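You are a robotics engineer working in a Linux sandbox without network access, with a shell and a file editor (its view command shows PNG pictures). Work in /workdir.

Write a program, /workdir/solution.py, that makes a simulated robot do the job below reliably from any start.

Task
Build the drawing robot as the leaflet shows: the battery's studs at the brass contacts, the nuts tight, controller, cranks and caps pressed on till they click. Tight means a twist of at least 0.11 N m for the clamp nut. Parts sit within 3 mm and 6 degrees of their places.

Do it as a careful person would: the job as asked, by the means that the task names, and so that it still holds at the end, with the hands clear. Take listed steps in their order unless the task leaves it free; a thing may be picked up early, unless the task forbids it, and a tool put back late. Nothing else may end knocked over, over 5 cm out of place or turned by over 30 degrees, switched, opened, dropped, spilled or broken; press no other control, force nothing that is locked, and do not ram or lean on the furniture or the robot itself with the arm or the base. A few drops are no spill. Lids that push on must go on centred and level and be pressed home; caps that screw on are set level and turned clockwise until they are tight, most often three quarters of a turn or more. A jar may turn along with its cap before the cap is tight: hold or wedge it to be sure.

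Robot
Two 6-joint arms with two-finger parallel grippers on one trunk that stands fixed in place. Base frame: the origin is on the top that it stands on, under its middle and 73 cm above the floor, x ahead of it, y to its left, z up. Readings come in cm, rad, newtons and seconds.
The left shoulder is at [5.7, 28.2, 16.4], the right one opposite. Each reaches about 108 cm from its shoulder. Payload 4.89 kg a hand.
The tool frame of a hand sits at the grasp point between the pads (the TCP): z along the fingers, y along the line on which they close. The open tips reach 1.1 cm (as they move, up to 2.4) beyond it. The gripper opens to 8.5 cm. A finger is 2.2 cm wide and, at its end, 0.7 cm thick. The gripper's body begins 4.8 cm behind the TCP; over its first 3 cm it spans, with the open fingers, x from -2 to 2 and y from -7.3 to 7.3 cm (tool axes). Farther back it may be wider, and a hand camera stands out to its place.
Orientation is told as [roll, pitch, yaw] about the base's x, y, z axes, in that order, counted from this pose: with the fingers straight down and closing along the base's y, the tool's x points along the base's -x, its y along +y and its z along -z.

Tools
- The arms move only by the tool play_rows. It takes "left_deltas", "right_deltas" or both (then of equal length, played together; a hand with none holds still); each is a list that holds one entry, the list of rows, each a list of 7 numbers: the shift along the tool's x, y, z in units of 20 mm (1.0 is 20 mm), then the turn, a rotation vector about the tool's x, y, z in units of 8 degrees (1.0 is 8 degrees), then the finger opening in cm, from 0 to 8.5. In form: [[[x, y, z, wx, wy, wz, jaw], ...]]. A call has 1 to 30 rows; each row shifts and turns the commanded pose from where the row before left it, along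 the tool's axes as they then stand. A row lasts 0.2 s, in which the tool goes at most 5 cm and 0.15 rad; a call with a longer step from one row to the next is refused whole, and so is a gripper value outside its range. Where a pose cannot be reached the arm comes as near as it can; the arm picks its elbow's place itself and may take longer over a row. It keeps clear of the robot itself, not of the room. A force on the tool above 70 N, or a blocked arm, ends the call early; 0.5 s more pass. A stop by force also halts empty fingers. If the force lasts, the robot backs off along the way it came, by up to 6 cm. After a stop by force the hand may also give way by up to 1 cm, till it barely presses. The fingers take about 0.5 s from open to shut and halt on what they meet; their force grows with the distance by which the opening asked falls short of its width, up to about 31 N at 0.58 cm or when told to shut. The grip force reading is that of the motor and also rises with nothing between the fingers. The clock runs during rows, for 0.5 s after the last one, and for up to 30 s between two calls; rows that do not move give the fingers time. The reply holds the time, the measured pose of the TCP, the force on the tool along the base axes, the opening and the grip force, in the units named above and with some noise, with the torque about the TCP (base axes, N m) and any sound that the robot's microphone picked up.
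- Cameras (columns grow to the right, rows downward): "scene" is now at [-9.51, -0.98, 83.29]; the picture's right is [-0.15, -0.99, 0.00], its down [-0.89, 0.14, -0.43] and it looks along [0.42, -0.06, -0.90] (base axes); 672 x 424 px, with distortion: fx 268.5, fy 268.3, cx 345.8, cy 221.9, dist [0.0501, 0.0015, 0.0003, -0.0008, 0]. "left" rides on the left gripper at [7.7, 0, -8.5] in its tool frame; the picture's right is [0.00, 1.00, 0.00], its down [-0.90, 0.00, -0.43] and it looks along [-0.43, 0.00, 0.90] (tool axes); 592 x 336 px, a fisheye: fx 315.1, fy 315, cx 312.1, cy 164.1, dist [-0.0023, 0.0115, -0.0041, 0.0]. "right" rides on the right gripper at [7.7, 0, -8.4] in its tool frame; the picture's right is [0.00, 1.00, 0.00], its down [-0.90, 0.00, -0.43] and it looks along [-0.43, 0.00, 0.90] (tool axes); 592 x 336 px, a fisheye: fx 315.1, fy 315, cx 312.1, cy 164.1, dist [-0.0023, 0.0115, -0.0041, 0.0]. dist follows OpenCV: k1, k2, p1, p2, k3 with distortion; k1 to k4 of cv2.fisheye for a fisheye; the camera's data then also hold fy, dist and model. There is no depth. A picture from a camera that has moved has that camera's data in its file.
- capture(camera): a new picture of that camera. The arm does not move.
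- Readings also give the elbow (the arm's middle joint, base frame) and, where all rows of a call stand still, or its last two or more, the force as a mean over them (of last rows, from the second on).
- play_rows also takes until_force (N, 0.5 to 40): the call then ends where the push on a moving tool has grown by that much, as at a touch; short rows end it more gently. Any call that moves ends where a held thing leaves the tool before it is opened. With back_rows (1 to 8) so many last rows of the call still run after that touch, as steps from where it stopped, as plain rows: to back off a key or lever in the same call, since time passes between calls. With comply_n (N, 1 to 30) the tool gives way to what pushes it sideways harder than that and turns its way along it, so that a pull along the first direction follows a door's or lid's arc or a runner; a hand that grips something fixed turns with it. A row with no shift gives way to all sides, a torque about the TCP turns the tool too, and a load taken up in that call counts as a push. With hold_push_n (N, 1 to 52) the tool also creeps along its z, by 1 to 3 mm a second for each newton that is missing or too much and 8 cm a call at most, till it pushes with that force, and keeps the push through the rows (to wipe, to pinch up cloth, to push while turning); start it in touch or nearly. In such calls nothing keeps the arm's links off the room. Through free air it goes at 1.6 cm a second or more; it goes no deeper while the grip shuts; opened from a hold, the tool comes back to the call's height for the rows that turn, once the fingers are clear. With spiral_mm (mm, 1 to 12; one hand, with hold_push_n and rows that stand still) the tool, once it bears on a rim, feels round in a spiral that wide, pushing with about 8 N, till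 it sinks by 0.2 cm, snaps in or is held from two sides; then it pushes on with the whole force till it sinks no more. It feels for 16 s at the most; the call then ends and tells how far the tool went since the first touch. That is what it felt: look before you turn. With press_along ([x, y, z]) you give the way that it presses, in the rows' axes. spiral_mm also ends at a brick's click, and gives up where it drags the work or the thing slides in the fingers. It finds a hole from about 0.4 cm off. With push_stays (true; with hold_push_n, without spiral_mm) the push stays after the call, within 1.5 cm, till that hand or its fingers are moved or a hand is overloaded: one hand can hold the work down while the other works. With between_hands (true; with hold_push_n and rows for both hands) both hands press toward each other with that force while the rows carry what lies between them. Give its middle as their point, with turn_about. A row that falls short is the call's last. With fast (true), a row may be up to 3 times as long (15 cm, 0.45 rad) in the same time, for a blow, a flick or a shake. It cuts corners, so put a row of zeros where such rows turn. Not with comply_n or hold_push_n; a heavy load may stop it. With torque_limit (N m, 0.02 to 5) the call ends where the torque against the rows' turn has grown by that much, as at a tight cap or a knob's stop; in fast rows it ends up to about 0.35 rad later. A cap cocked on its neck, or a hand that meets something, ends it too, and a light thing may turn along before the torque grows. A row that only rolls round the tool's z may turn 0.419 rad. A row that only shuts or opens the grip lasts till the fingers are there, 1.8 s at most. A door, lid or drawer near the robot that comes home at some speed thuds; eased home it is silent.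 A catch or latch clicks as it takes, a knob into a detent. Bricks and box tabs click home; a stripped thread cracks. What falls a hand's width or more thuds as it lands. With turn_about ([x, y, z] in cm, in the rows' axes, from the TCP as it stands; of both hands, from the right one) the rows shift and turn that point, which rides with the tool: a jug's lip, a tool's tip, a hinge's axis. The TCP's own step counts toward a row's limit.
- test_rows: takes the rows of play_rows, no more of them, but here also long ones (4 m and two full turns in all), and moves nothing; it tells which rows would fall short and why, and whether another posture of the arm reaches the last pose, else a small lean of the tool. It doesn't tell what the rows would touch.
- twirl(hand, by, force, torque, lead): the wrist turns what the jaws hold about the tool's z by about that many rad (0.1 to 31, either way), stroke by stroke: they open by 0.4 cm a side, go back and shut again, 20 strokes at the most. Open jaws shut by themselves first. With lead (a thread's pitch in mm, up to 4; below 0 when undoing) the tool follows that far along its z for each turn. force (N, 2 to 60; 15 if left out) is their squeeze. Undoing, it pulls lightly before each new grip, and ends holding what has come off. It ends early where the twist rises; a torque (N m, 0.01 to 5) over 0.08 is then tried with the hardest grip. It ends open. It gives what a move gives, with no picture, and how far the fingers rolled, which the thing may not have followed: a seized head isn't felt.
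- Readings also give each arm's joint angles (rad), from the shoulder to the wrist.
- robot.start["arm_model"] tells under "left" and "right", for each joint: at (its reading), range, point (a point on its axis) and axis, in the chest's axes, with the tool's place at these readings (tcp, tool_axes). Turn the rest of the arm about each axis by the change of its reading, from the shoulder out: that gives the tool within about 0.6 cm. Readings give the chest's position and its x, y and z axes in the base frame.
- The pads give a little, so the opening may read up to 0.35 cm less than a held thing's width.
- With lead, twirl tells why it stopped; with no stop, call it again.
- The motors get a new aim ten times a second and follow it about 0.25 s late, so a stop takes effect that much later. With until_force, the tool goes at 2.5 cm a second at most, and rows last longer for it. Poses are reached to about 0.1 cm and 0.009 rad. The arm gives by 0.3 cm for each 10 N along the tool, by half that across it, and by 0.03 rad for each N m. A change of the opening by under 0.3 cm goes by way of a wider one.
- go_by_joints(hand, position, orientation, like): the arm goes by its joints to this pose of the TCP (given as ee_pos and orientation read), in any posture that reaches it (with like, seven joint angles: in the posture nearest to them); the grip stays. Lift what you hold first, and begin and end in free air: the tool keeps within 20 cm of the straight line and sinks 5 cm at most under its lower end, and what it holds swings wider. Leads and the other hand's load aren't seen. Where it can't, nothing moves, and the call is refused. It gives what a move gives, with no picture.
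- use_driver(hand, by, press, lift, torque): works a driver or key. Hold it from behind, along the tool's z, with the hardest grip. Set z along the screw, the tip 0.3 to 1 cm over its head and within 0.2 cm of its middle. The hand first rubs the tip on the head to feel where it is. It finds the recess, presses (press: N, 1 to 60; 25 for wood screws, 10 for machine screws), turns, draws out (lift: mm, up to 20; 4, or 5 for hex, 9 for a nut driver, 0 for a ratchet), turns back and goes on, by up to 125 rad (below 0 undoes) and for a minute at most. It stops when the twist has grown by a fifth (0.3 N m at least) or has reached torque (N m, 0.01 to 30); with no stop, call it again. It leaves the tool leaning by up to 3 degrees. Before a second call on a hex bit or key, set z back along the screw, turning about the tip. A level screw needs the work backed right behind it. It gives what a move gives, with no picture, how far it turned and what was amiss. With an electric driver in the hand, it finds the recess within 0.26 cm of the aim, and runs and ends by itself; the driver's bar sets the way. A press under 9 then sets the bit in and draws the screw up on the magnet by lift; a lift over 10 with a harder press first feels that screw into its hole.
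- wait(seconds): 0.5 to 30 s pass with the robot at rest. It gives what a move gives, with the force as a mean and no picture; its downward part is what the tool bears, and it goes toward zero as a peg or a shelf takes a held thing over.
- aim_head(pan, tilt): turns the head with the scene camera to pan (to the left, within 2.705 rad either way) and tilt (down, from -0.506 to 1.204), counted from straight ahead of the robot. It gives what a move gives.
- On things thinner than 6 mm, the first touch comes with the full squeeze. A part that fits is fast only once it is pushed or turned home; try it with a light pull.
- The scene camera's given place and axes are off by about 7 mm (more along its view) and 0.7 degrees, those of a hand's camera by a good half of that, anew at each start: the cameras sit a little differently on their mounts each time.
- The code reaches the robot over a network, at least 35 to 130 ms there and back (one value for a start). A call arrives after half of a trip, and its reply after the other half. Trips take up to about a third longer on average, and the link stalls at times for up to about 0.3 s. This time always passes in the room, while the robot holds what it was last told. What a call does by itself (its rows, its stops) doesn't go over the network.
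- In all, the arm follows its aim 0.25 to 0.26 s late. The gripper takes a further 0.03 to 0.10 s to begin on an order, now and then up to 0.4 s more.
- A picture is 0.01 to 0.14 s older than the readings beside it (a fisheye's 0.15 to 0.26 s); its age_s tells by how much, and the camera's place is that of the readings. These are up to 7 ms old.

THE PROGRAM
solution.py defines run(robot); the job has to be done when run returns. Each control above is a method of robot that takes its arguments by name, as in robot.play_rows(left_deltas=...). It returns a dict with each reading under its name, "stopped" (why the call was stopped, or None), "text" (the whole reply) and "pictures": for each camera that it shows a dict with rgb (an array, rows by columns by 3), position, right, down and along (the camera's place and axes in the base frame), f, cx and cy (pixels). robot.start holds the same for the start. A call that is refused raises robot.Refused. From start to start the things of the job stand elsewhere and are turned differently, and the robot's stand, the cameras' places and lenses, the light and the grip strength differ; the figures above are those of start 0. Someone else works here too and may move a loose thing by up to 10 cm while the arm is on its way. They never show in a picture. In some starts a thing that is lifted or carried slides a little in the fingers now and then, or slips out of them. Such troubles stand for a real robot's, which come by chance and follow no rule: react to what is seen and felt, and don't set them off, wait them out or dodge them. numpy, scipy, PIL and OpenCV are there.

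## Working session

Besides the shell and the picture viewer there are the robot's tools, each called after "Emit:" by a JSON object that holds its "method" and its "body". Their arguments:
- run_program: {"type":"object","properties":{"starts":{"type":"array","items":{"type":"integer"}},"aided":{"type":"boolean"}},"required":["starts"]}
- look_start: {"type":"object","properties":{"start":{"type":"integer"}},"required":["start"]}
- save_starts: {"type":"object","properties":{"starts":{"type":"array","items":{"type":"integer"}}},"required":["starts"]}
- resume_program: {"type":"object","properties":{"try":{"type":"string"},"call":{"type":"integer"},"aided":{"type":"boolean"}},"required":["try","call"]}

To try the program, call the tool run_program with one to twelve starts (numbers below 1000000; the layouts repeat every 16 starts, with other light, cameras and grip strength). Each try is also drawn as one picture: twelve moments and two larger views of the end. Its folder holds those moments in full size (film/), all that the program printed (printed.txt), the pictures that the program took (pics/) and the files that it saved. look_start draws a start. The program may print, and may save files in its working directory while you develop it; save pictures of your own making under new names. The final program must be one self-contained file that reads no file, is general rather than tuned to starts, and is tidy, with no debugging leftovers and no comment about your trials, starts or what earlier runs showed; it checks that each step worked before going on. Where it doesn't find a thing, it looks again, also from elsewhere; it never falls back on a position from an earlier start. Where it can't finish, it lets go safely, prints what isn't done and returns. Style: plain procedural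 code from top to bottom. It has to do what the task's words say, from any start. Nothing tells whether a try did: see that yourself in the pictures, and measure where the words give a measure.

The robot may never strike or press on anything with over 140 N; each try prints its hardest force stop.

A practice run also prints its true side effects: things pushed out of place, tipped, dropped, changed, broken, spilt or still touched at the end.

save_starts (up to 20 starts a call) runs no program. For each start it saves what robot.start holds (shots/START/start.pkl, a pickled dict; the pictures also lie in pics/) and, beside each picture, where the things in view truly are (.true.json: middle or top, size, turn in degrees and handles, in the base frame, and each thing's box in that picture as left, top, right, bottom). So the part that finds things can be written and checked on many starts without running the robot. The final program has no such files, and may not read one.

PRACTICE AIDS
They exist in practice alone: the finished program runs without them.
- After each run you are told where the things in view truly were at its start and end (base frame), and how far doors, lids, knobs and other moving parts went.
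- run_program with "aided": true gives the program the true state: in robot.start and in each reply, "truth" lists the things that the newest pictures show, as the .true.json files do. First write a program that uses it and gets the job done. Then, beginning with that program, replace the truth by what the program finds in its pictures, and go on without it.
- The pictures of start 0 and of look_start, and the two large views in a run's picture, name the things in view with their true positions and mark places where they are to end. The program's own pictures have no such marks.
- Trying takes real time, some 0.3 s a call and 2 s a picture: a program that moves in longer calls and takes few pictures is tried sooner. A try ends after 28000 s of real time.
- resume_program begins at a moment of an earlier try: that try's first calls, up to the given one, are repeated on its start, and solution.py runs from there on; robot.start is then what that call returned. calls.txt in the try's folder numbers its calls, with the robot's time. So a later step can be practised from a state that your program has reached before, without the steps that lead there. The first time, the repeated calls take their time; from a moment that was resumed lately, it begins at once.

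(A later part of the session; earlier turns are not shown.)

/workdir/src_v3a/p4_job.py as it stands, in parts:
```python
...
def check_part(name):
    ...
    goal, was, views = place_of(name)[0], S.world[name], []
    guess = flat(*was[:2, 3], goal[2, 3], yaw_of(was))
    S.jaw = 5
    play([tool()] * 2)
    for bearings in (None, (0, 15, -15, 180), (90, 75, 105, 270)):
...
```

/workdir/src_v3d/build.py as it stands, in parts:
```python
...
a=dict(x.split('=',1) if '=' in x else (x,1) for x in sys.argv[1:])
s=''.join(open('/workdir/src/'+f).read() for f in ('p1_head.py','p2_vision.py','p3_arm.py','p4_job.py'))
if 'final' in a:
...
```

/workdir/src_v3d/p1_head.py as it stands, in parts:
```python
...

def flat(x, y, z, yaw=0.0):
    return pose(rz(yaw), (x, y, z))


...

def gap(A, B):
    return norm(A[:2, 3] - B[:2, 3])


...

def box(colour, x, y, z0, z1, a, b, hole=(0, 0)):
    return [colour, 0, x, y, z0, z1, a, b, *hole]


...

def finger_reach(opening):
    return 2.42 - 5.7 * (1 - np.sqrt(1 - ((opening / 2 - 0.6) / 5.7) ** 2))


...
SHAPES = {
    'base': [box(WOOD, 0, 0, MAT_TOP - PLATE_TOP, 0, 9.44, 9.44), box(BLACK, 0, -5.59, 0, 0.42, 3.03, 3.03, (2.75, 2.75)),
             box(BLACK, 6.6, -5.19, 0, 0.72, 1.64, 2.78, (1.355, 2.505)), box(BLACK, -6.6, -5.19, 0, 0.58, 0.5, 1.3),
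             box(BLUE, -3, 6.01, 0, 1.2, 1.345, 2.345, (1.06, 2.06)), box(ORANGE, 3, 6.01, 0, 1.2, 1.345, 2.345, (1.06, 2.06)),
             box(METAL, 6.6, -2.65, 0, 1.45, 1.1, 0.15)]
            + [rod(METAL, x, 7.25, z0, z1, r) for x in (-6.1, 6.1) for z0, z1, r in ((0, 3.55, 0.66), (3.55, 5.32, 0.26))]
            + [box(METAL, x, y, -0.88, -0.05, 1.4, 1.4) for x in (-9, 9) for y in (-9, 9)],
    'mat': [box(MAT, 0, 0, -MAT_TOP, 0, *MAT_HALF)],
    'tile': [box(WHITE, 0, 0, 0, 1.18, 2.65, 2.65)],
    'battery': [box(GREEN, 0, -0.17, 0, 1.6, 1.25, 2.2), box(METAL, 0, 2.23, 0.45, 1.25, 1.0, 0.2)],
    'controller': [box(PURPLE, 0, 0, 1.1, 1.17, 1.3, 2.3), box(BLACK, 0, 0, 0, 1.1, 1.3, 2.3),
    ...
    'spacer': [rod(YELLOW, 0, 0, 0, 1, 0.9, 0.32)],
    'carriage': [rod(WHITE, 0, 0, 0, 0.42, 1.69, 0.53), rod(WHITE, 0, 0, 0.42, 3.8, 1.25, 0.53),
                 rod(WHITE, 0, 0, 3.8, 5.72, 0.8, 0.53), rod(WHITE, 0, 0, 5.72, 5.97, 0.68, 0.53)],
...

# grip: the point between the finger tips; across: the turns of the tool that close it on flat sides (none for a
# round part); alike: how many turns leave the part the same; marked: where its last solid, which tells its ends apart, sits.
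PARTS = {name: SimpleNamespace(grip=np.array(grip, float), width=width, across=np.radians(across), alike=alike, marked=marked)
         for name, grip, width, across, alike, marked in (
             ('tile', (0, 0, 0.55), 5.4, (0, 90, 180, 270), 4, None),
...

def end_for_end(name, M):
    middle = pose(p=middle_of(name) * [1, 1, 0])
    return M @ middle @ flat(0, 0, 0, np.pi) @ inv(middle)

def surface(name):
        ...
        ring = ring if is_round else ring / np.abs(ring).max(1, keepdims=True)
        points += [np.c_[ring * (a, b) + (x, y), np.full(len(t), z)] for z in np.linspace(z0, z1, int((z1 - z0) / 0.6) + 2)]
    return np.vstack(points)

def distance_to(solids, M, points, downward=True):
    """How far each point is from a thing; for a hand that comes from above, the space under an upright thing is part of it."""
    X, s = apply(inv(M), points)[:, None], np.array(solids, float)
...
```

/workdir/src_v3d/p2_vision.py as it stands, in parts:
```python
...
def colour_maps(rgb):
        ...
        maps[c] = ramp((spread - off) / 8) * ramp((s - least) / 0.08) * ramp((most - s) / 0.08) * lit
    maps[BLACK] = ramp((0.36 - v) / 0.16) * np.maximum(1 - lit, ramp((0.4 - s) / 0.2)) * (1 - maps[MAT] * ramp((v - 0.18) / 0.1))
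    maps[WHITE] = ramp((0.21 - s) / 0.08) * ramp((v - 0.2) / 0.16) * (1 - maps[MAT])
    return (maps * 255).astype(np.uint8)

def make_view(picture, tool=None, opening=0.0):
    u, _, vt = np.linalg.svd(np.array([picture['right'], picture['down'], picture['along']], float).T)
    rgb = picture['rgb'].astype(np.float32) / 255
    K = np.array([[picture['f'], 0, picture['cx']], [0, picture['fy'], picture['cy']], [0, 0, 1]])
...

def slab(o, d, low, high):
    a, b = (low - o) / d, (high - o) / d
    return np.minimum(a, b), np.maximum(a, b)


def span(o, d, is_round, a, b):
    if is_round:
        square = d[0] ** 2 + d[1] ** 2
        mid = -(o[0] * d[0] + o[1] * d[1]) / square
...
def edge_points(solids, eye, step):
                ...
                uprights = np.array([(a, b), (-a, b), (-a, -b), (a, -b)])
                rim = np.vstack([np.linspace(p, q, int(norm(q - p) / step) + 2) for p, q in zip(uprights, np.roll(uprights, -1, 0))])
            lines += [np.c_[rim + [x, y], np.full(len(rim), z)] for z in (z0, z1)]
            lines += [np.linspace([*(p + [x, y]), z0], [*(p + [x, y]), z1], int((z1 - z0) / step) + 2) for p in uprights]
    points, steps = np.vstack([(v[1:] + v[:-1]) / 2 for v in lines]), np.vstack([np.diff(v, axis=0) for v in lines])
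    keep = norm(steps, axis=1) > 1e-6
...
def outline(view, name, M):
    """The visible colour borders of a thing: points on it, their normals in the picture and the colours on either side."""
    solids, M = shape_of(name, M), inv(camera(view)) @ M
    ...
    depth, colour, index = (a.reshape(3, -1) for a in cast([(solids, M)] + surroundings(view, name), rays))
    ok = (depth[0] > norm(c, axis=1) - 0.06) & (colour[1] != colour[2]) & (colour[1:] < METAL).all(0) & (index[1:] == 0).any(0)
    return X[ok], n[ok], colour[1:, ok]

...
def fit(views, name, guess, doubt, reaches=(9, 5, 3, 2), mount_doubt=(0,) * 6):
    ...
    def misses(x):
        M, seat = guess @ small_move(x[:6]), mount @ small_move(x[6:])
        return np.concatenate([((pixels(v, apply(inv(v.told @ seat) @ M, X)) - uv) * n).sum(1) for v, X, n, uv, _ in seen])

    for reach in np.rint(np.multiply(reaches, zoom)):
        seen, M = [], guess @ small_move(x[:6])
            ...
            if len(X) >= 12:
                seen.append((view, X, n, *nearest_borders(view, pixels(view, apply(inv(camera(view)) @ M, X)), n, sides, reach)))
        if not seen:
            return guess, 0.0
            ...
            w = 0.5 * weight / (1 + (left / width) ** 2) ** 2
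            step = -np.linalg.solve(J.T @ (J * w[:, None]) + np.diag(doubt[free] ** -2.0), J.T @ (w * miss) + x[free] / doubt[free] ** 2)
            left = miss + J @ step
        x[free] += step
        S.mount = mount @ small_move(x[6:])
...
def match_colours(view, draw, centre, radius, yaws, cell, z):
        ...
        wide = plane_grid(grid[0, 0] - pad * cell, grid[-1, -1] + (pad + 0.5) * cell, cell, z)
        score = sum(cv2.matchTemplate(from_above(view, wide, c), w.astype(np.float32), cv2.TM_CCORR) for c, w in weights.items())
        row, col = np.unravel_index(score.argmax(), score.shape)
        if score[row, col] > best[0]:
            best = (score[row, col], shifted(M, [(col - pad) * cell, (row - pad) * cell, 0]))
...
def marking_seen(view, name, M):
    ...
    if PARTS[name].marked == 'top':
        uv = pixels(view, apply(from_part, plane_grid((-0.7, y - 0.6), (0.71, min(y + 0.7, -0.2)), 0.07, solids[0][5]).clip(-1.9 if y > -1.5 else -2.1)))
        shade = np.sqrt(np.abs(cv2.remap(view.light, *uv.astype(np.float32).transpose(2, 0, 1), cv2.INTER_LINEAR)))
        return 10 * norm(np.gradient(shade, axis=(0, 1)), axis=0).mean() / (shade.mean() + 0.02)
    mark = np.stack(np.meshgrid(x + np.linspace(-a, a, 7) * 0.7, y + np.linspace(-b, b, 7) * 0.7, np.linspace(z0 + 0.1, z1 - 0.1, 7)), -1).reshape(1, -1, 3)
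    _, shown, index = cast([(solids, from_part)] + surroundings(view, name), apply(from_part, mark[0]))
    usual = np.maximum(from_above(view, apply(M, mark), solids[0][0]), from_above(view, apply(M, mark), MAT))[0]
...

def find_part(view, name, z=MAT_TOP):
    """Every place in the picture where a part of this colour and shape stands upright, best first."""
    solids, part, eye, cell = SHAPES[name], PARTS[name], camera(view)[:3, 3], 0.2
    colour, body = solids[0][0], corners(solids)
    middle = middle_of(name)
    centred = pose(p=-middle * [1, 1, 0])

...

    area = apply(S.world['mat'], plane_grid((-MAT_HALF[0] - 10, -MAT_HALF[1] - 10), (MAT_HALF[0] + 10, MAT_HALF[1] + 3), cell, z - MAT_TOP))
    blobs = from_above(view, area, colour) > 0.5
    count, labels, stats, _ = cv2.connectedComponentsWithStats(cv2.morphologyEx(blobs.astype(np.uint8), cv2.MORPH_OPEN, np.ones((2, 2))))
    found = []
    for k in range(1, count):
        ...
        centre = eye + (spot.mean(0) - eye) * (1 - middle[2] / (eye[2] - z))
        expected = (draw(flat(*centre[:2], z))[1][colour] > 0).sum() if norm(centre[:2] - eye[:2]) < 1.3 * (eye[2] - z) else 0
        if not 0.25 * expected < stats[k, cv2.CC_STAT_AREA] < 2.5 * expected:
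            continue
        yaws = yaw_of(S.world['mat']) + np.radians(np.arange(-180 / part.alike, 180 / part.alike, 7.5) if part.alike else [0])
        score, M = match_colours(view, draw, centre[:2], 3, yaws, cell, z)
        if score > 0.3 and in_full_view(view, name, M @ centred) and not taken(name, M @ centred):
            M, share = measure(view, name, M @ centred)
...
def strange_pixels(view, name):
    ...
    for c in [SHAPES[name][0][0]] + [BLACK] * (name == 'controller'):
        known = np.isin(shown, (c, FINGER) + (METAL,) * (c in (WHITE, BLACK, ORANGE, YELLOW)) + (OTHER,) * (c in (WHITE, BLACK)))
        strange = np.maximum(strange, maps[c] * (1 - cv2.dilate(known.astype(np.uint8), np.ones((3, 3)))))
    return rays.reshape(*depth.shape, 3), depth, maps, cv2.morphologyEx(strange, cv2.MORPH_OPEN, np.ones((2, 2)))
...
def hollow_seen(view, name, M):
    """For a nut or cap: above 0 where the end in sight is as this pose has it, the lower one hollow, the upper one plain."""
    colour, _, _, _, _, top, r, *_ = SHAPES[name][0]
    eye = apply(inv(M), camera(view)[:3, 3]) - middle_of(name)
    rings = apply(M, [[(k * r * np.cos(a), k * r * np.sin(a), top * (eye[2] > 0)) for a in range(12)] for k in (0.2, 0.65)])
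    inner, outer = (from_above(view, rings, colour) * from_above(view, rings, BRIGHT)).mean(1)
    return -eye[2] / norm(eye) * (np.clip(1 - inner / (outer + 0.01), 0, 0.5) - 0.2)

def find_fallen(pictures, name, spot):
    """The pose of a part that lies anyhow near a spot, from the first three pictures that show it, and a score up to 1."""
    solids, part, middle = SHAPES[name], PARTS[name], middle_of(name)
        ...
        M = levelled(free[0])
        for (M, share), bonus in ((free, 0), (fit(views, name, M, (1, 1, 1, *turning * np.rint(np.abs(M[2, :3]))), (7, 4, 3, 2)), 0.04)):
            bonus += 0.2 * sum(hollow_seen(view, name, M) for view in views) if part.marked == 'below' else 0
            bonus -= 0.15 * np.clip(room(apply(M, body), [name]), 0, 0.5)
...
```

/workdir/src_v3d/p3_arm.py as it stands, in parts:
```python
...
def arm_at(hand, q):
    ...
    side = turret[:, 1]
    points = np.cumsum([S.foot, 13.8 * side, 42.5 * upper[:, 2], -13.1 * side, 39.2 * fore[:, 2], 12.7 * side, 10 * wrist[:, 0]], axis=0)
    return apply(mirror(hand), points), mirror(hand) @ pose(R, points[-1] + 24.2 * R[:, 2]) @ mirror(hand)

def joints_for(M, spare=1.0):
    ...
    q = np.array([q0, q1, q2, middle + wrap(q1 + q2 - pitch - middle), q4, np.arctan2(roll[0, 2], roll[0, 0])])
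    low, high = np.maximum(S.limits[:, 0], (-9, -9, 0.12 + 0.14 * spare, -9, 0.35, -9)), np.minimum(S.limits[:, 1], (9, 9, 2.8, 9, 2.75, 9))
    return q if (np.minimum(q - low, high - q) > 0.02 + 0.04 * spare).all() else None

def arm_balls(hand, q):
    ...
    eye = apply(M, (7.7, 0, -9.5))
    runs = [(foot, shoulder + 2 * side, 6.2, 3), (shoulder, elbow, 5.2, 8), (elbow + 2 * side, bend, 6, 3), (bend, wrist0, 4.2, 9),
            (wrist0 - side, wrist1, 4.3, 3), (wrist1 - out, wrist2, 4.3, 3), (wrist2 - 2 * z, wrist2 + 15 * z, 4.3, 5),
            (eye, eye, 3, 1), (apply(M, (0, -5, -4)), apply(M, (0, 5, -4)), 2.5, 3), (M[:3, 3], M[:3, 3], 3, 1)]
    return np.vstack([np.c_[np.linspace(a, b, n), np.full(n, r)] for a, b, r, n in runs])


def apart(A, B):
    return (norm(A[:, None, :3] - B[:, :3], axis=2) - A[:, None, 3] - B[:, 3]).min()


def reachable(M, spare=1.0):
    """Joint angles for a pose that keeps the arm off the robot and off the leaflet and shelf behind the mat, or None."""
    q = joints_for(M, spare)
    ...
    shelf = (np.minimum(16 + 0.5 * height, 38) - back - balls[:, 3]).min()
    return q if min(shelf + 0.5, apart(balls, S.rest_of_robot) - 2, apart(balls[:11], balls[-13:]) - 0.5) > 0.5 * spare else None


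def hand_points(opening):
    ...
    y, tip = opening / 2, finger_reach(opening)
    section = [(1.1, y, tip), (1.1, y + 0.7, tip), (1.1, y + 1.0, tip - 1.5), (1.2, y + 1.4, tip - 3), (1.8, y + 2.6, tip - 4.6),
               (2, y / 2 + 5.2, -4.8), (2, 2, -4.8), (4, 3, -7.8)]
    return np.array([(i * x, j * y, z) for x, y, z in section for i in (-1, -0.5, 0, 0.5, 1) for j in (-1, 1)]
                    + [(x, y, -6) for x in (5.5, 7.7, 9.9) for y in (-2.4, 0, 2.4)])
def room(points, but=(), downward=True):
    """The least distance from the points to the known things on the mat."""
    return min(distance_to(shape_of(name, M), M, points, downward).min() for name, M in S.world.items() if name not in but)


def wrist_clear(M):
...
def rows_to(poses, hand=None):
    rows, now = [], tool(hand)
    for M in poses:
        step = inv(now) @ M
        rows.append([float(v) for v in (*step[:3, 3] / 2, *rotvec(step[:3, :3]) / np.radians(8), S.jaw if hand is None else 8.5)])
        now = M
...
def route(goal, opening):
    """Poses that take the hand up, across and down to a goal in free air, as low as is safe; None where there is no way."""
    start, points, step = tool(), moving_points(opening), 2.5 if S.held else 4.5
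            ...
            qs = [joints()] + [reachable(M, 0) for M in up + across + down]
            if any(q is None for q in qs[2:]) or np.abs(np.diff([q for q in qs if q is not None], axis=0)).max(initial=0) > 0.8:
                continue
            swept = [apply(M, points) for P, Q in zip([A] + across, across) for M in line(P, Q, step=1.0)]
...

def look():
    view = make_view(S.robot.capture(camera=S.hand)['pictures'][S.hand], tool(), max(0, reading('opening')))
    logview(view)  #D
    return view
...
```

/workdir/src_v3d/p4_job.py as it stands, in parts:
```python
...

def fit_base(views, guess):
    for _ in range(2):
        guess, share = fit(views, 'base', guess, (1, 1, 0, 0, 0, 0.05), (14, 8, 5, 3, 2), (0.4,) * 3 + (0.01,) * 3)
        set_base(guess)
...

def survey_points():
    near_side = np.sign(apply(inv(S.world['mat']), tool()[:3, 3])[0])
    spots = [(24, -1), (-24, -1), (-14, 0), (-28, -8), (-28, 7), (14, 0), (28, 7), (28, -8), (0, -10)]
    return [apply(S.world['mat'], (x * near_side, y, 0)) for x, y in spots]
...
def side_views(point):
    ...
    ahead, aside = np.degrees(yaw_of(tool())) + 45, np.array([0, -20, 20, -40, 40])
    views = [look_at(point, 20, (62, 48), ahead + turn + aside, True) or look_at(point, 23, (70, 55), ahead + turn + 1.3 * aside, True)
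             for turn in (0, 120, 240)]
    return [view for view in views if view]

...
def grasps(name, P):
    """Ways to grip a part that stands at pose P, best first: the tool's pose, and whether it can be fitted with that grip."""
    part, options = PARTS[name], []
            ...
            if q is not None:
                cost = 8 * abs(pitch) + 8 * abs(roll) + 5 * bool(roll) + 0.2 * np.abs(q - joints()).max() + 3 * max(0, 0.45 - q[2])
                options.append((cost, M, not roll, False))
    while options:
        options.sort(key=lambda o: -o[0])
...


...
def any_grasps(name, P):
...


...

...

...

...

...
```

```bash
cd /workdir/src; cat > tidy1.py <<'E'
from ed import sub
H,V,A,J='p1_head.py','p2_vision.py','p3_arm.py','p4_job.py'
sub(H,"""    'base': [box(WOOD, 0, 0, MAT_TOP - PLATE_TOP, 0, 9.44, 9.44), box(BLACK, 0, -5.59, 0, 0.42, 3.03, 3.03, (2.75, 2.75)),
             box(BLACK, 6.6, -5.19, 0, 0.72, 1.64, 2.78, (1.355, 2.505)), box(BLACK, -6.6, -5.19, 0, 0.58, 0.5, 1.3),
             box(BLUE, -3, 6.01, 0, 1.2, 1.345, 2.345, (1.06, 2.06)), box(ORANGE, 3, 6.01, 0, 1.2, 1.345, 2.345, (1.06, 2.06)),
             box(METAL, 6.6, -2.65, 0, 1.45, 1.1, 0.15)]
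            + [rod(METAL, x, 7.25, z0, z1, r) for x in (-6.1, 6.1) for z0, z1, r in ((0, 3.55, 0.66), (3.55, 5.32, 0.26))]
""","""    'base': [box(WOOD, 0, 0, MAT_TOP - PLATE_TOP, 0, 9.44, 9.44),
             box(BLACK, 0, -5.59, 0, 0.42, 3.03, 3.03, (2.75, 2.75)),
             box(BLACK, 6.6, -5.19, 0, 0.72, 1.64, 2.78, (1.355, 2.505)),
             box(BLACK, -6.6, -5.19, 0, 0.58, 0.5, 1.3),
             box(BLUE, -3, 6.01, 0, 1.2, 1.345, 2.345, (1.06, 2.06)),
             box(ORANGE, 3, 6.01, 0, 1.2, 1.345, 2.345, (1.06, 2.06)),
             box(METAL, 6.6, -2.65, 0, 1.45, 1.1, 0.15)]
            + [rod(METAL, x, 7.25, *size) for x in (-6.1, 6.1) for size in ((0, 3.55, 0.66), (3.55, 5.32, 0.26))]
""")
sub(H,"""# grip: the point between the finger tips; across: the turns of the tool that close it on flat sides (none for a
# round part); alike: how many turns leave the part the same; marked: where its last solid, which tells its ends apart, sits.
PARTS = {name: SimpleNamespace(grip=np.array(grip, float), width=width, across=np.radians(across), alike=alike, marked=marked)
""","""# The parts in the leaflet's order. grip: the point between the finger tips; across: the turns of the tool that close
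# it on flat sides; alike: how many turns leave the part the same (0 for a round one); marked: where the feature that
# tells its ends apart sits.
PARTS = {name: SimpleNamespace(grip=np.array(grip, float), width=width, across=np.radians(across), alike=alike,
                               marked=marked)
""")
sub(H,"""        points += [np.c_[ring * (a, b) + (x, y), np.full(len(t), z)] for z in np.linspace(z0, z1, int((z1 - z0) / 0.6) + 2)]
""","""        heights = np.linspace(z0, z1, int((z1 - z0) / 0.6) + 2)
        points += [np.c_[ring * (a, b) + (x, y), np.full(len(t), z)] for z in heights]
""")
sub(H,'''    """How far each point is from a thing; for a hand that comes from above, the space under an upright thing is part of it."""''',
'''    """How far each point is from a thing. With downward, the space under an upright thing is part of it."""''')
sub(H,"def box(colour, x, y, z0, z1, a, b, hole=(0, 0)):\n",'def box(colour, x, y, z0, z1, a, b, hole=(0, 0)):\n    """A solid: colour, whether round, middle, bottom, top, half widths, and half widths of its hole."""\n')
sub(H,"def finger_reach(opening):\n",'def finger_reach(opening):\n    """How far the finger tips reach beyond the tool\'s point."""\n')
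sub(H,"def end_for_end(name, M):\n",'def end_for_end(name, M):\n    """A part\'s pose after half a turn about its middle."""\n')
sub(H,"def flat(x, y, z, yaw=0.0):\n",'def flat(x, y, z, yaw=0.0):\n    """An upright pose."""\n')
sub(H,"def gap(A, B):\n",'def gap(A, B):\n    """The level distance between two poses."""\n')

sub(V,"""    maps[BLACK] = ramp((0.36 - v) / 0.16) * np.maximum(1 - lit, ramp((0.4 - s) / 0.2)) * (1 - maps[MAT] * ramp((v - 0.18) / 0.1))
""","""    dull = np.maximum(1 - lit, ramp((0.4 - s) / 0.2))
    maps[BLACK] = ramp((0.36 - v) / 0.16) * dull * (1 - maps[MAT] * ramp((v - 0.18) / 0.1))
""")
sub(V,"""                rim = np.vstack([np.linspace(p, q, int(norm(q - p) / step) + 2) for p, q in zip(uprights, np.roll(uprights, -1, 0))])
""","""                rim = np.vstack([np.linspace(p, q, int(norm(q - p) / step) + 2)
                                 for p, q in zip(uprights, np.roll(uprights, -1, 0))])
""")
sub(V,"""            lines += [np.linspace([*(p + [x, y]), z0], [*(p + [x, y]), z1], int((z1 - z0) / step) + 2) for p in uprights]
""","""            lines += [np.linspace([*p, z0], [*p, z1], int((z1 - z0) / step) + 2) for p in uprights + [x, y]]
""")
sub(V,'''"""The visible colour borders of a thing: points on it, their normals in the picture and the colours on either side."""''',
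'''"""A thing's visible colour borders: points on it, their normals in the picture and the colours on both sides."""''')
sub(V,"""    ok = (depth[0] > norm(c, axis=1) - 0.06) & (colour[1] != colour[2]) & (colour[1:] < METAL).all(0) & (index[1:] == 0).any(0)
""","""    border = (colour[1] != colour[2]) & (colour[1:] < METAL).all(0) & (index[1:] == 0).any(0)
    ok = border & (depth[0] > norm(c, axis=1) - 0.06)
""")
sub(V,"""        return np.concatenate([((pixels(v, apply(inv(v.told @ seat) @ M, X)) - uv) * n).sum(1) for v, X, n, uv, _ in seen])
""","""        return np.concatenate([((pixels(v, apply(inv(v.told @ seat) @ M, X)) - uv) * n).sum(1)
                               for v, X, n, uv, _ in seen])
""")
sub(V,"""                seen.append((view, X, n, *nearest_borders(view, pixels(view, apply(inv(camera(view)) @ M, X)), n, sides, reach)))
""","""                uv = pixels(view, apply(inv(camera(view)) @ M, X))
                seen.append((view, X, n, *nearest_borders(view, uv, n, sides, reach)))
""")
sub(V,"""            step = -np.linalg.solve(J.T @ (J * w[:, None]) + np.diag(doubt[free] ** -2.0), J.T @ (w * miss) + x[free] / doubt[free] ** 2)
""","""            step = -np.linalg.solve(J.T @ (J * w[:, None]) + np.diag(doubt[free] ** -2.0),
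                                    J.T @ (w * miss) + x[free] / doubt[free] ** 2)
""")
sub(V,"""        score = sum(cv2.matchTemplate(from_above(view, wide, c), w.astype(np.float32), cv2.TM_CCORR) for c, w in weights.items())
""","""        score = sum(cv2.matchTemplate(from_above(view, wide, c), w.astype(np.float32), cv2.TM_CCORR)
                    for c, w in weights.items())
""")
sub(V,"""        uv = pixels(view, apply(from_part, plane_grid((-0.7, y - 0.6), (0.71, min(y + 0.7, -0.2)), 0.07, solids[0][5]).clip(-1.9 if y > -1.5 else -2.1)))
""","""        patch = plane_grid((-0.7, y - 0.6), (0.71, min(y + 0.7, -0.2)), 0.07, solids[0][5])
        uv = pixels(view, apply(from_part, patch.clip(-1.9 if y > -1.5 else -2.1)))
""")
sub(V,"""    mark = np.stack(np.meshgrid(x + np.linspace(-a, a, 7) * 0.7, y + np.linspace(-b, b, 7) * 0.7, np.linspace(z0 + 0.1, z1 - 0.1, 7)), -1).reshape(1, -1, 3)
""","""    spread = np.linspace(-0.7, 0.7, 7)
    mark = np.array([list(product(x + a * spread, y + b * spread, np.linspace(z0 + 0.1, z1 - 0.1, 7)))])
""")
sub(V,"""    area = apply(S.world['mat'], plane_grid((-MAT_HALF[0] - 10, -MAT_HALF[1] - 10), (MAT_HALF[0] + 10, MAT_HALF[1] + 3), cell, z - MAT_TOP))
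    blobs = from_above(view, area, colour) > 0.5
    count, labels, stats, _ = cv2.connectedComponentsWithStats(cv2.morphologyEx(blobs.astype(np.uint8), cv2.MORPH_OPEN, np.ones((2, 2))))
""","""    area = apply(S.world['mat'], plane_grid(-MAT_HALF - 10, MAT_HALF + (10, 3), cell, 0))
    blobs = cv2.morphologyEx((from_above(view, area, colour) > 0.5).astype(np.uint8), cv2.MORPH_OPEN, np.ones((2, 2)))
    count, labels, stats, _ = cv2.connectedComponentsWithStats(blobs)
""")
sub(V,"def find_part(view, name, z=MAT_TOP):","def find_part(view, name):")
sub(V,"""    colour, body = solids[0][0], corners(solids)
    middle = middle_of(name)
""","""    colour, body, middle, z = solids[0][0], corners(solids), middle_of(name), MAT_TOP
""")
sub(V,"""        expected = (draw(flat(*centre[:2], z))[1][colour] > 0).sum() if norm(centre[:2] - eye[:2]) < 1.3 * (eye[2] - z) else 0
""","""        steep = norm(centre[:2] - eye[:2]) < 1.3 * (eye[2] - z)
        expected = (draw(flat(*centre[:2], z))[1][colour] > 0).sum() if steep else 0
""")
sub(V,"""        yaws = yaw_of(S.world['mat']) + np.radians(np.arange(-180 / part.alike, 180 / part.alike, 7.5) if part.alike else [0])
        score, M = match_colours(view, draw, centre[:2], 3, yaws, cell, z)
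""","""        turns = np.radians(np.arange(-180 / part.alike, 180 / part.alike, 7.5) if part.alike else [0])
        score, M = match_colours(view, draw, centre[:2], 3, yaw_of(S.world['mat']) + turns, cell, z)
""")
sub(V,"""        known = np.isin(shown, (c, FINGER) + (METAL,) * (c in (WHITE, BLACK, ORANGE, YELLOW)) + (OTHER,) * (c in (WHITE, BLACK)))
""","""        alike = (METAL,) * (c in (WHITE, BLACK, ORANGE, YELLOW)) + (OTHER,) * (c in (WHITE, BLACK))
        known = np.isin(shown, (c, FINGER) + alike)
""")
sub(V,'''"""For a nut or cap: above 0 where the end in sight is as this pose has it, the lower one hollow, the upper one plain."""''',
'''"""For a nut or cap: above 0 where the end in sight is as this pose has it, hollow below and plain on top."""''')
sub(V,"""    rings = apply(M, [[(k * r * np.cos(a), k * r * np.sin(a), top * (eye[2] > 0)) for a in range(12)] for k in (0.2, 0.65)])
""","""    rings = apply(M, [[(k * r * np.cos(a), k * r * np.sin(a), top * (eye[2] > 0)) for a in range(12)]
                      for k in (0.2, 0.65)])
""")
sub(V,'''"""The pose of a part that lies anyhow near a spot, from the first three pictures that show it, and a score up to 1."""''',
'''"""A score up to 1 and the pose of a part that lies anyhow near a spot, from three pictures that show it."""''')
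sub(V,"""        for (M, share), bonus in ((free, 0), (fit(views, name, M, (1, 1, 1, *turning * np.rint(np.abs(M[2, :3]))), (7, 4, 3, 2)), 0.04)):
""","""        resting = fit(views, name, M, (1, 1, 1, *turning * np.rint(np.abs(M[2, :3]))), (7, 4, 3, 2))
        for (M, share), bonus in ((free, 0), (resting, 0.04)):
""")
sub(V,"def make_view(picture, tool=None, opening=0.0):\n",'def make_view(picture, tool=None, opening=0.0):\n    """A picture with its camera\'s data, and for a hand camera the tool\'s pose and opening."""\n')
sub(V,"def slab(o, d, low, high):\n",'def slab(o, d, low, high):\n    """Where rays enter and leave the space between two planes."""\n')
sub(V,"def span(o, d, is_round, a, b):\n",'def span(o, d, is_round, a, b):\n    """Where rays enter and leave an endless upright rod or box."""\n')

sub(A,"""    points = np.cumsum([S.foot, 13.8 * side, 42.5 * upper[:, 2], -13.1 * side, 39.2 * fore[:, 2], 12.7 * side, 10 * wrist[:, 0]], axis=0)
""","""    links = [13.8 * side, 42.5 * upper[:, 2], -13.1 * side, 39.2 * fore[:, 2], 12.7 * side, 10 * wrist[:, 0]]
    points = np.cumsum([S.foot] + links, axis=0)
""")
sub(A,"""    low, high = np.maximum(S.limits[:, 0], (-9, -9, 0.12 + 0.14 * spare, -9, 0.35, -9)), np.minimum(S.limits[:, 1], (9, 9, 2.8, 9, 2.75, 9))
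""","""    low = np.maximum(S.limits[:, 0], (-9, -9, 0.12 + 0.14 * spare, -9, 0.35, -9))
    high = np.minimum(S.limits[:, 1], (9, 9, 2.8, 9, 2.75, 9))
""")
sub(A,"""    runs = [(foot, shoulder + 2 * side, 6.2, 3), (shoulder, elbow, 5.2, 8), (elbow + 2 * side, bend, 6, 3), (bend, wrist0, 4.2, 9),
            (wrist0 - side, wrist1, 4.3, 3), (wrist1 - out, wrist2, 4.3, 3), (wrist2 - 2 * z, wrist2 + 15 * z, 4.3, 5),
            (eye, eye, 3, 1), (apply(M, (0, -5, -4)), apply(M, (0, 5, -4)), 2.5, 3), (M[:3, 3], M[:3, 3], 3, 1)]
""","""    runs = [(foot, shoulder + 2 * side, 6.2, 3), (shoulder, elbow, 5.2, 8), (elbow + 2 * side, bend, 6, 3),
            (bend, wrist0, 4.2, 9), (wrist0 - side, wrist1, 4.3, 3), (wrist1 - out, wrist2, 4.3, 3),
            (wrist2 - 2 * z, wrist2 + 15 * z, 4.3, 5), (eye, eye, 3, 1),
            (apply(M, (0, -5, -4)), apply(M, (0, 5, -4)), 2.5, 3), (M[:3, 3], M[:3, 3], 3, 1)]
""")
sub(A,'''"""Joint angles for a pose that keeps the arm off the robot and off the leaflet and shelf behind the mat, or None."""''',
'''"""Joint angles for a pose that keep the arm off the robot and the leaflet and shelf behind the mat, or None."""''')
sub(A,"""    return q if min(shelf + 0.5, apart(balls, S.rest_of_robot) - 2, apart(balls[:11], balls[-13:]) - 0.5) > 0.5 * spare else None
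""","""    space = min(shelf + 0.5, apart(balls, S.rest_of_robot) - 2, apart(balls[:11], balls[-13:]) - 0.5)
    return q if space > 0.5 * spare else None
""")
sub(A,"""    section = [(1.1, y, tip), (1.1, y + 0.7, tip), (1.1, y + 1.0, tip - 1.5), (1.2, y + 1.4, tip - 3), (1.8, y + 2.6, tip - 4.6),
               (2, y / 2 + 5.2, -4.8), (2, 2, -4.8), (4, 3, -7.8)]
""","""    section = [(1.1, y, tip), (1.1, y + 0.7, tip), (1.1, y + 1.0, tip - 1.5), (1.2, y + 1.4, tip - 3),
               (1.8, y + 2.6, tip - 4.6), (2, y / 2 + 5.2, -4.8), (2, 2, -4.8), (4, 3, -7.8)]
""")
sub(A,"""    return min(distance_to(shape_of(name, M), M, points, downward).min() for name, M in S.world.items() if name not in but)
""","""    return min(distance_to(shape_of(name, M), M, points, downward).min()
               for name, M in S.world.items() if name not in but)
""")
sub(A,"""    rows, now = [], tool(hand)
""","""    \"\"\"The rows that take the working hand, or the named one with its fingers open, through these poses.\"\"\"
    rows, now, jaw = [], tool(hand), S.jaw if hand is None else 8.5
""")
sub(A,"np.radians(8), S.jaw if hand is None else 8.5)])","np.radians(8), jaw)])")
sub(A,'''"""Poses that take the hand up, across and down to a goal in free air, as low as is safe; None where there is no way."""''',
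'''"""Poses that take the hand up, across and down to a goal in free air, as low as is safe, or None."""''')
sub(A,"""            if any(q is None for q in qs[2:]) or np.abs(np.diff([q for q in qs if q is not None], axis=0)).max(initial=0) > 0.8:
""","""            jump = np.abs(np.diff([q for q in qs if q is not None], axis=0)).max(initial=0)
            if any(q is None for q in qs[2:]) or jump > 0.8:
""")
sub(A,"def apart(A, B):\n",'def apart(A, B):\n    """The least distance between two sets of balls."""\n')
sub(A,"def look():\n",'def look():\n    """Takes a picture with the working hand\'s camera."""\n')

sub(J,"""    views = [look_at(point, 20, (62, 48), ahead + turn + aside, True) or look_at(point, 23, (70, 55), ahead + turn + 1.3 * aside, True)
             for turn in (0, 120, 240)]
""","""    views = [look_at(point, 20, (62, 48), ahead + turn + aside, True)
             or look_at(point, 23, (70, 55), ahead + turn + 1.3 * aside, True) for turn in (0, 120, 240)]
""")
sub(J,'''"""Ways to grip a part that stands at pose P, best first: the tool's pose, and whether it can be fitted with that grip."""''',
'''"""Ways to grip a part that stands at pose P, best first: the tool's pose, and whether it can be fitted so."""''')
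sub(J,"""                cost = 8 * abs(pitch) + 8 * abs(roll) + 5 * bool(roll) + 0.2 * np.abs(q - joints()).max() + 3 * max(0, 0.45 - q[2])
                options.append((cost, M, not roll, False))
""","""                strain = 0.2 * np.abs(q - joints()).max() + 3 * max(0, 0.45 - q[2])
                options.append((8 * abs(pitch) + 8 * abs(roll) + 5 * bool(roll) + strain, M, not roll, False))
""")
sub(J,"""                options.append((cost + turn + 2 * max(0, 1.5 - space) + 5 * (direct and goal is None), M, goal is not None, True))
""","""                cost += turn + 2 * max(0, 1.5 - space) + 5 * (direct and goal is None)
                options.append((cost, M, goal is not None, True))
""")
sub(J,"""        slid, better = max((fit([view], name, shifted(P, -z * UP), loose, (18, 12, 7, 4, 3, 2)) for z in (0, 0.7)), key=lambda f: f[1])
""","""        fits = [fit([view], name, shifted(P, -z * UP), loose, (18, 12, 7, 4, 3, 2)) for z in (0, 0.7)]
        slid, better = max(fits, key=lambda f: f[1])
""")
sub(J,"""    for y in [s * c for c in (P[:3, :3].T if PARTS[name].alike else [axis, *radial]) for s in (1, -1) if abs(c[2]) < 0.72]:
        for pitch, depth, aside in product(np.radians((0, 15, -15, 30, -30, 42, -42, 53, -53, 62, -62, 70, -70)), (0.9, 0.55, 0.25), (0, 0.5, -0.5)):
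""","""    closings = P[:3, :3].T if PARTS[name].alike else [axis, *radial]
    pitches = np.radians((0, 15, -15, 30, -30, 42, -42, 53, -53, 62, -62, 70, -70))
    for y in [s * c for c in closings for s in (1, -1) if abs(c[2]) < 0.72]:
        for pitch, depth, aside in product(pitches, (0.9, 0.55, 0.25), (0, 0.5, -0.5)):
""")
sub(J,"""                cost = attitude(X - tcp, axis @ R, width)[0] + 0.2 * pitch ** 2 + 0.6 * abs(y[2]) + 0.02 * width + 0.1 * abs(aside) - 0.3 * depth
                options += [(cost + 0.2 * (1.6 - spare), pose(R, point + R @ tcp), depth - between[:, 2].min() + 0.7, width, min(width + spare, 8.5))
                            for spare in (1.6, 0.8)]
""","""                M, back = pose(R, point + R @ tcp), depth - between[:, 2].min() + 0.7
                cost = attitude(X - tcp, axis @ R, width)[0]
                cost += 0.2 * pitch ** 2 + 0.6 * abs(y[2]) + 0.02 * width + 0.1 * abs(aside) - 0.3 * depth
                options += [(cost + 0.2 * (1.6 - more), M, back, width, min(width + more, 8.5)) for more in (1.6, 0.8)]
""")
sub(J,"""        way_in = takewhile(lambda Q: room(apply(Q, hand), [name], False) > 0.1, (M @ flat(0, 0, -k) for k in np.arange(0, 10, 0.7)))
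""","""        backed = (M @ flat(0, 0, -k) for k in np.arange(0, 10, 0.7))
        way_in = takewhile(lambda Q: room(apply(Q, hand), [name], False) > 0.1, backed)
""")
sub(J,"""        if before is not None and wrist_clear(M) and (name != 'pen' or next(placings(name, inv(M) @ P, 0.5), None) is not None):
            yield before, M, width, opening
""","""        if before is not None and wrist_clear(M):
            if name != 'pen' or next(placings(name, inv(M) @ P, 0.5), None) is not None:
                yield before, M, width, opening
""")
sub(J,'''"""Takes a part that has fallen over, or onto something. Only the pen, which cannot stand, is fitted with that grip."""''',
'''"""Takes a part that has fallen over, or onto something. Only the pen, which cannot stand, is fitted so."""''')
sub(J,"""            stuck = play([low] + line(low, shifted(before, 0.6 * UP), 0.4) if covered else line(tool(), out, 0.4), until_force=9)
""","""            way = [low] + line(low, shifted(before, 0.6 * UP), 0.4) if covered else line(tool(), out, 0.4)
            stuck = play(way, until_force=9)
""")
sub(J,"""    for turn, spot in product(np.radians(range(-150, 181, 30)), [spot for spot in spots if room([spot], ['mat']) > 1.5]):
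""","""    spots = [spot for spot in spots if room([spot], ['mat']) > 1.5]
    for turn, spot in product(np.radians(range(-150, 181, 30)), spots):
""")
sub(J,"""    for push in (lambda: lower(lead + 0.9, 11, 0.15), lambda: feel_for_hole(25), lambda: lower(lead + 1.5, 32, 0.15)):
        if holding() and 'snap' not in S.heard:
            push()
            status('pushed', goal)  #D
""","""    if holding() and not clicked():
        lower(lead + 0.9, 11, 0.15)
        status('pushed', goal)  #D
    if holding() and not clicked():
        feel_for_hole(25)
        status('pushed', goal)  #D
    if holding() and not clicked():
        lower(lead + 1.5, 32, 0.15)
        status('pushed', goal)  #D
""")
sub(J,"'snap' not in S.heard","not clicked()",0)
sub(J,"'snap' in S.heard","clicked()",0)
sub(J,"def feel_for_hole(force):","def clicked():\n    return 'snap' in S.heard\n\n\ndef feel_for_hole(force):")
sub(J,"    start, turned = tool()[2, 3], 0.0\n","    start = tool()[2, 3]  #D\n    turned = 0.0\n")
sub(J,'''"""Moves the held part from just over a peg or hole onto it; while it lands on the rim, tries again a little aside.''',
'''"""Moves the held part from just over a peg or hole onto it; while it lands on the rim, tries a little aside.''')
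sub(J,"""        views.append(look_at(point + 2 * UP, 17, (58,), ahead + np.array(bearings)) or look_at(point + 2 * UP, 22, (62,), ahead + np.array(bearings)))
""","""        sides = ahead + np.array(bearings)
        views.append(look_at(point + 2 * UP, 17, (58,), sides) or look_at(point + 2 * UP, 22, (62,), sides))
""")
sub(J,"""    M, share = fit(views, name, flat(*was[:2, 3], goal[2, 3], yaw_of(was)), (0.3, 0.3, 0, 0, 0, 0.05 * (PARTS[name].alike > 0)))
""","""    guess = flat(*was[:2, 3], goal[2, 3], yaw_of(was))
    M, share = fit(views, name, guess, (0.3, 0.3, 0, 0, 0, 0.05 * (PARTS[name].alike > 0)))
""")
sub(J,"def survey_points():\n",'def survey_points():\n    """Spots on the mat to look at, its two ends first."""\n')
sub(J,"def fit_base(views, guess):\n",'def fit_base(views, guess):\n    """Fits the base\'s pose and the camera\'s seat to the pictures. Returns the share of the outline found."""\n')
sub(J,"def let_go():\n",'def let_go():\n    """Opens the fingers a little and draws them up from the part."""\n')
sub(J,"def learn_kit():\n",'def learn_kit():\n    """Measures the base and finds the parts; each nut is given to the stud nearest to it."""\n')
sub(J,"""        print(f'Stopped: {trouble}. Not fitted: {", ".join(name for name in PARTS if name not in S.done)}.')
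""","""        undone = [f'fitting the {name}' for name in PARTS if name not in S.done] + ['centring the pen']
        print(f'Stopped: {trouble}. Not done: {", ".join(undone)}.')
""")
E
PYTHONPATH=. python3 tidy1.py; for f in p1_head.py p2_vision.py p3_arm.py p4_job.py; do awk -v f=$f 'length>120 && !/#D$/ {print f":"NR": "length": "$0}' $f; done; grep -n "find_part(" *.py ../dev/rv.py | head; python3 build.py final
```

```text
p4_job.py:512: 124:     ring = [r * np.array([np.cos(a), np.sin(a), 0]) for r, n in ((0, 2), (0.13, 6), (0.26, 10)) for a in np.arange(n) * 2.4]
p2_vision.py:299:def find_part(view, name):
p4_job.py:69:    found = [(score, name, M) for name in names for view in views for score, M in find_part(view, name)]
tidy1.py:86:sub(V,"def find_part(view, name, z=MAT_TOP):","def find_part(view, name):")
1621 lines
```

```bash
cd /workdir/src; PYTHONPATH=. python3 - <<'E'
from ed import sub
sub('p4_job.py',"""    ring = [r * np.array([np.cos(a), np.sin(a), 0]) for r, n in ((0, 2), (0.13, 6), (0.26, 10)) for a in np.arange(n) * 2.4]
    for miss in ring:
""","""    for miss in [rz(2.4 * k) @ (r, 0, 0) for r, n in ((0, 2), (0.13, 6), (0.26, 10)) for k in range(n)]:
""")
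E
python3 build.py; cat ../dev/rv.py; cat ../dev/t68*
```

```text
1738 lines
import sys,pickle,glob,os,time,json
exec(''.join(l for f in ('p1_head.py','p2_vision.py','p3_arm.py','p4_job.py') for l in open('/workdir/src/'+f) if not l.rstrip().endswith('#F')))
np.set_printoptions(precision=3,suppress=True,linewidth=200)
def note(*a): pass
def truth_gap(*a): return ''
def in_kit(M): return (inv(S.world['base'])@M)[:3,3]
def load(run):
    d='/workdir/runs/'+run; V=pickle.load(open(d+'/views.pkl','rb'))
    fs=[f for f in sorted(glob.glob(d+'/pics/*.png')) if not f.split('/')[-1].startswith('000') and 'scene' not in f]
    assert len(fs)>=len(V),(len(fs),len(V))
    for v,f in zip(V,fs[-len(V):]): v['file']=f; v['st']=pickle.loads(v['state'])
    return V
def view_of(v):
    p=json.load(open(v['file'][:-4]+'.json')); p['rgb']=cv2.imread(v['file'])[...,::-1].copy()
    w=make_view(p,v['tool'],v['opening']); w.rgb=p['rgb']; return w
def use(v): vars(S).update(pickle.loads(v['state']))
def overlay(view,items,box=None,scale=3):
    img=cv2.resize(view.rgb,None,fx=scale,fy=scale,interpolation=cv2.INTER_CUBIC); al=[]
    for name,M in items:
        X,n,s=outline(view,name,M); uv=pixels(view,apply(inv(camera(view))@M,X)); al.append(uv)
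        for u in uv: cv2.circle(img,tuple(np.rint((u+.5)*scale-.5).astype(int)),1,(255,0,255),-1)
    if box:
        uv=np.vstack(al); c=((uv.min(0)+uv.max(0))/2 if len(uv) else np.array([300,170]))*scale
        img=cv2.getRectSubPix(img,box,tuple(map(float,c)))
    return img
def save(imgs,cols,f='/workdir/dev/o.png'):
    while len(imgs)%cols: imgs.append(imgs[0]*0)
    cv2.imwrite(f,np.vstack([np.hstack(imgs[i:i+cols]) for i in range(0,len(imgs),cols)])[...,::-1])
def at(run,call):
    V=load(run); v=min(V,key=lambda v:abs(v['call']-call)); use(v); return view_of(v)
PAL=np.array([(90,60,90),(60,130,90),(220,190,140),(0,0,0),(0,60,255),(255,130,0),(255,0,0),(255,255,0),(160,0,220),(0,255,0),(255,255,255),(0,200,200),(0,100,100),(0,0,0),(0,0,0)],float)
def classes(w):
    m=w.maps[:METAL].astype(float)/255; t=m.sum(0)
    return (np.einsum('cij,ck->ijk',m,PAL[:METAL])/np.maximum(t,1)[...,None]+np.maximum(1-t,0)[...,None]*np.array([110,70,110])).astype(np.uint8)
from rv import *
import multiprocessing as mp
cv2.setNumThreads(1)
def cp(run,tag):
    d='/workdir/runs/'+run; l=[x for x in open(d+'/log.txt') if x.rstrip().endswith('CHECKPOINT '+tag)][0]
    vars(S).update(pickle.load(open(d+'/cp_%s.pkl'%l.split()[0],'rb')))
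def job(a):
    run,name=a; cp(run,name); S.world.pop(name,None); rng=np.random.default_rng(0); out=[]
    S.reply={S.hand+'_joint angles':[0,0.2,0,1.6,1.8,1.57,0]}
    body=surface(name)
    while len(out)<30:
        R=rz(rng.uniform(0,6.3))@[np.eye(3),rx(np.pi/2),rx(np.pi/2),rx(np.pi)][rng.integers(4)]
        xy=rng.uniform(-11,11,2); z0=0 if abs(xy).max()<9.4 else -0.88
        P=S.world['base']@pose(R,np.r_[xy,z0]-R@middle_of(name)*[1,1,0]-UP*(body@R.T)[:,2].min()+0.01*UP)
        X=apply(P,body)
        def inside(n,M):
            Y=apply(inv(M),X)[:,None]; s=np.array(SHAPES[n],float); o=np.abs(Y[...,:2]-s[:,2:4])
            a=np.where(s[:,1]>0,norm(o,axis=2)-s[:,6],(o-s[:,6:8]).max(2))
            return ((a<0)&(Y[...,2]>s[:,4])&(Y[...,2]<s[:,5])).any()
        if any(inside(n,M) for n,M in S.world.items()): continue
        S.world[name]=P; t=time.time(); g=next(any_grasps(name,P),None); del S.world[name]
        out.append((xy,None if g is None else np.degrees(np.arccos(-g[1][2,2])),time.time()-t))
    return a,out
if __name__=='__main__':
    with mp.Pool(2) as p: R=p.map(job,[(r,n) for r in ('021_start200',) for n in ('second nut','spacer','orange cap','blue cap')],1)
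    for a,out in R: print(a,'ok',sum(o[1] is not None for o in out),'/',len(out),'time %.1f'%max(o[2] for o in out),'fail',[tuple(o[0].round(0).astype(int).tolist()) for o in out if o[1] is None])
```

```bash
cd /workdir/dev; cat > t70.py <<'E'
import sys
src=open('rv.py').read().replace("'/workdir/src/'","'/workdir/%s/'"%sys.argv[1])
exec(src)
import hashlib
out=[]
V=load('021_start200')
v=V[6]; use(v); w=view_of(v)
for k in list(S.world):
    if k in PARTS: del S.world[k]
for v in V[5:7]:
    w=view_of(v)
    for n in PARTS:
        out+= [(n,round(float(s),4),M[:2,3].round(3).tolist(),round(float(yaw_of(M)),3)) for s,M in find_part(w,n)]
V=load('022_start25')
for call,name in ((541,'carriage'),(856,'blue cap')):
    i=max(k for k,v in enumerate(V) if v['call']<=call); use(V[i]); ws=[view_of(v) for v in V[i-3:i+1]]
    sp=strange_spots(ws[0],name)
    f=find_fallen(ws[1:]+ws[:1],name,sp[0]); out.append((name,round(float(f[0]),4),f[1].round(3).tolist()))
    S.reply={S.hand+'_joint angles':[0,0.2,0,1.6,1.8,1.57,0]}; S.world[name]=f[1]
    g=next(any_grasps(name,f[1]),None); out.append(None if g is None else g[1].round(3).tolist())
print(len(out),hashlib.md5(repr(out).encode()).hexdigest())
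E
(python3 t70.py src & python3 t70.py src_v3d; wait) 2>&1 | tail
```

```text
31 107bfee35691512a05b9a124df44744e
31 107bfee35691512a05b9a124df44744e
```

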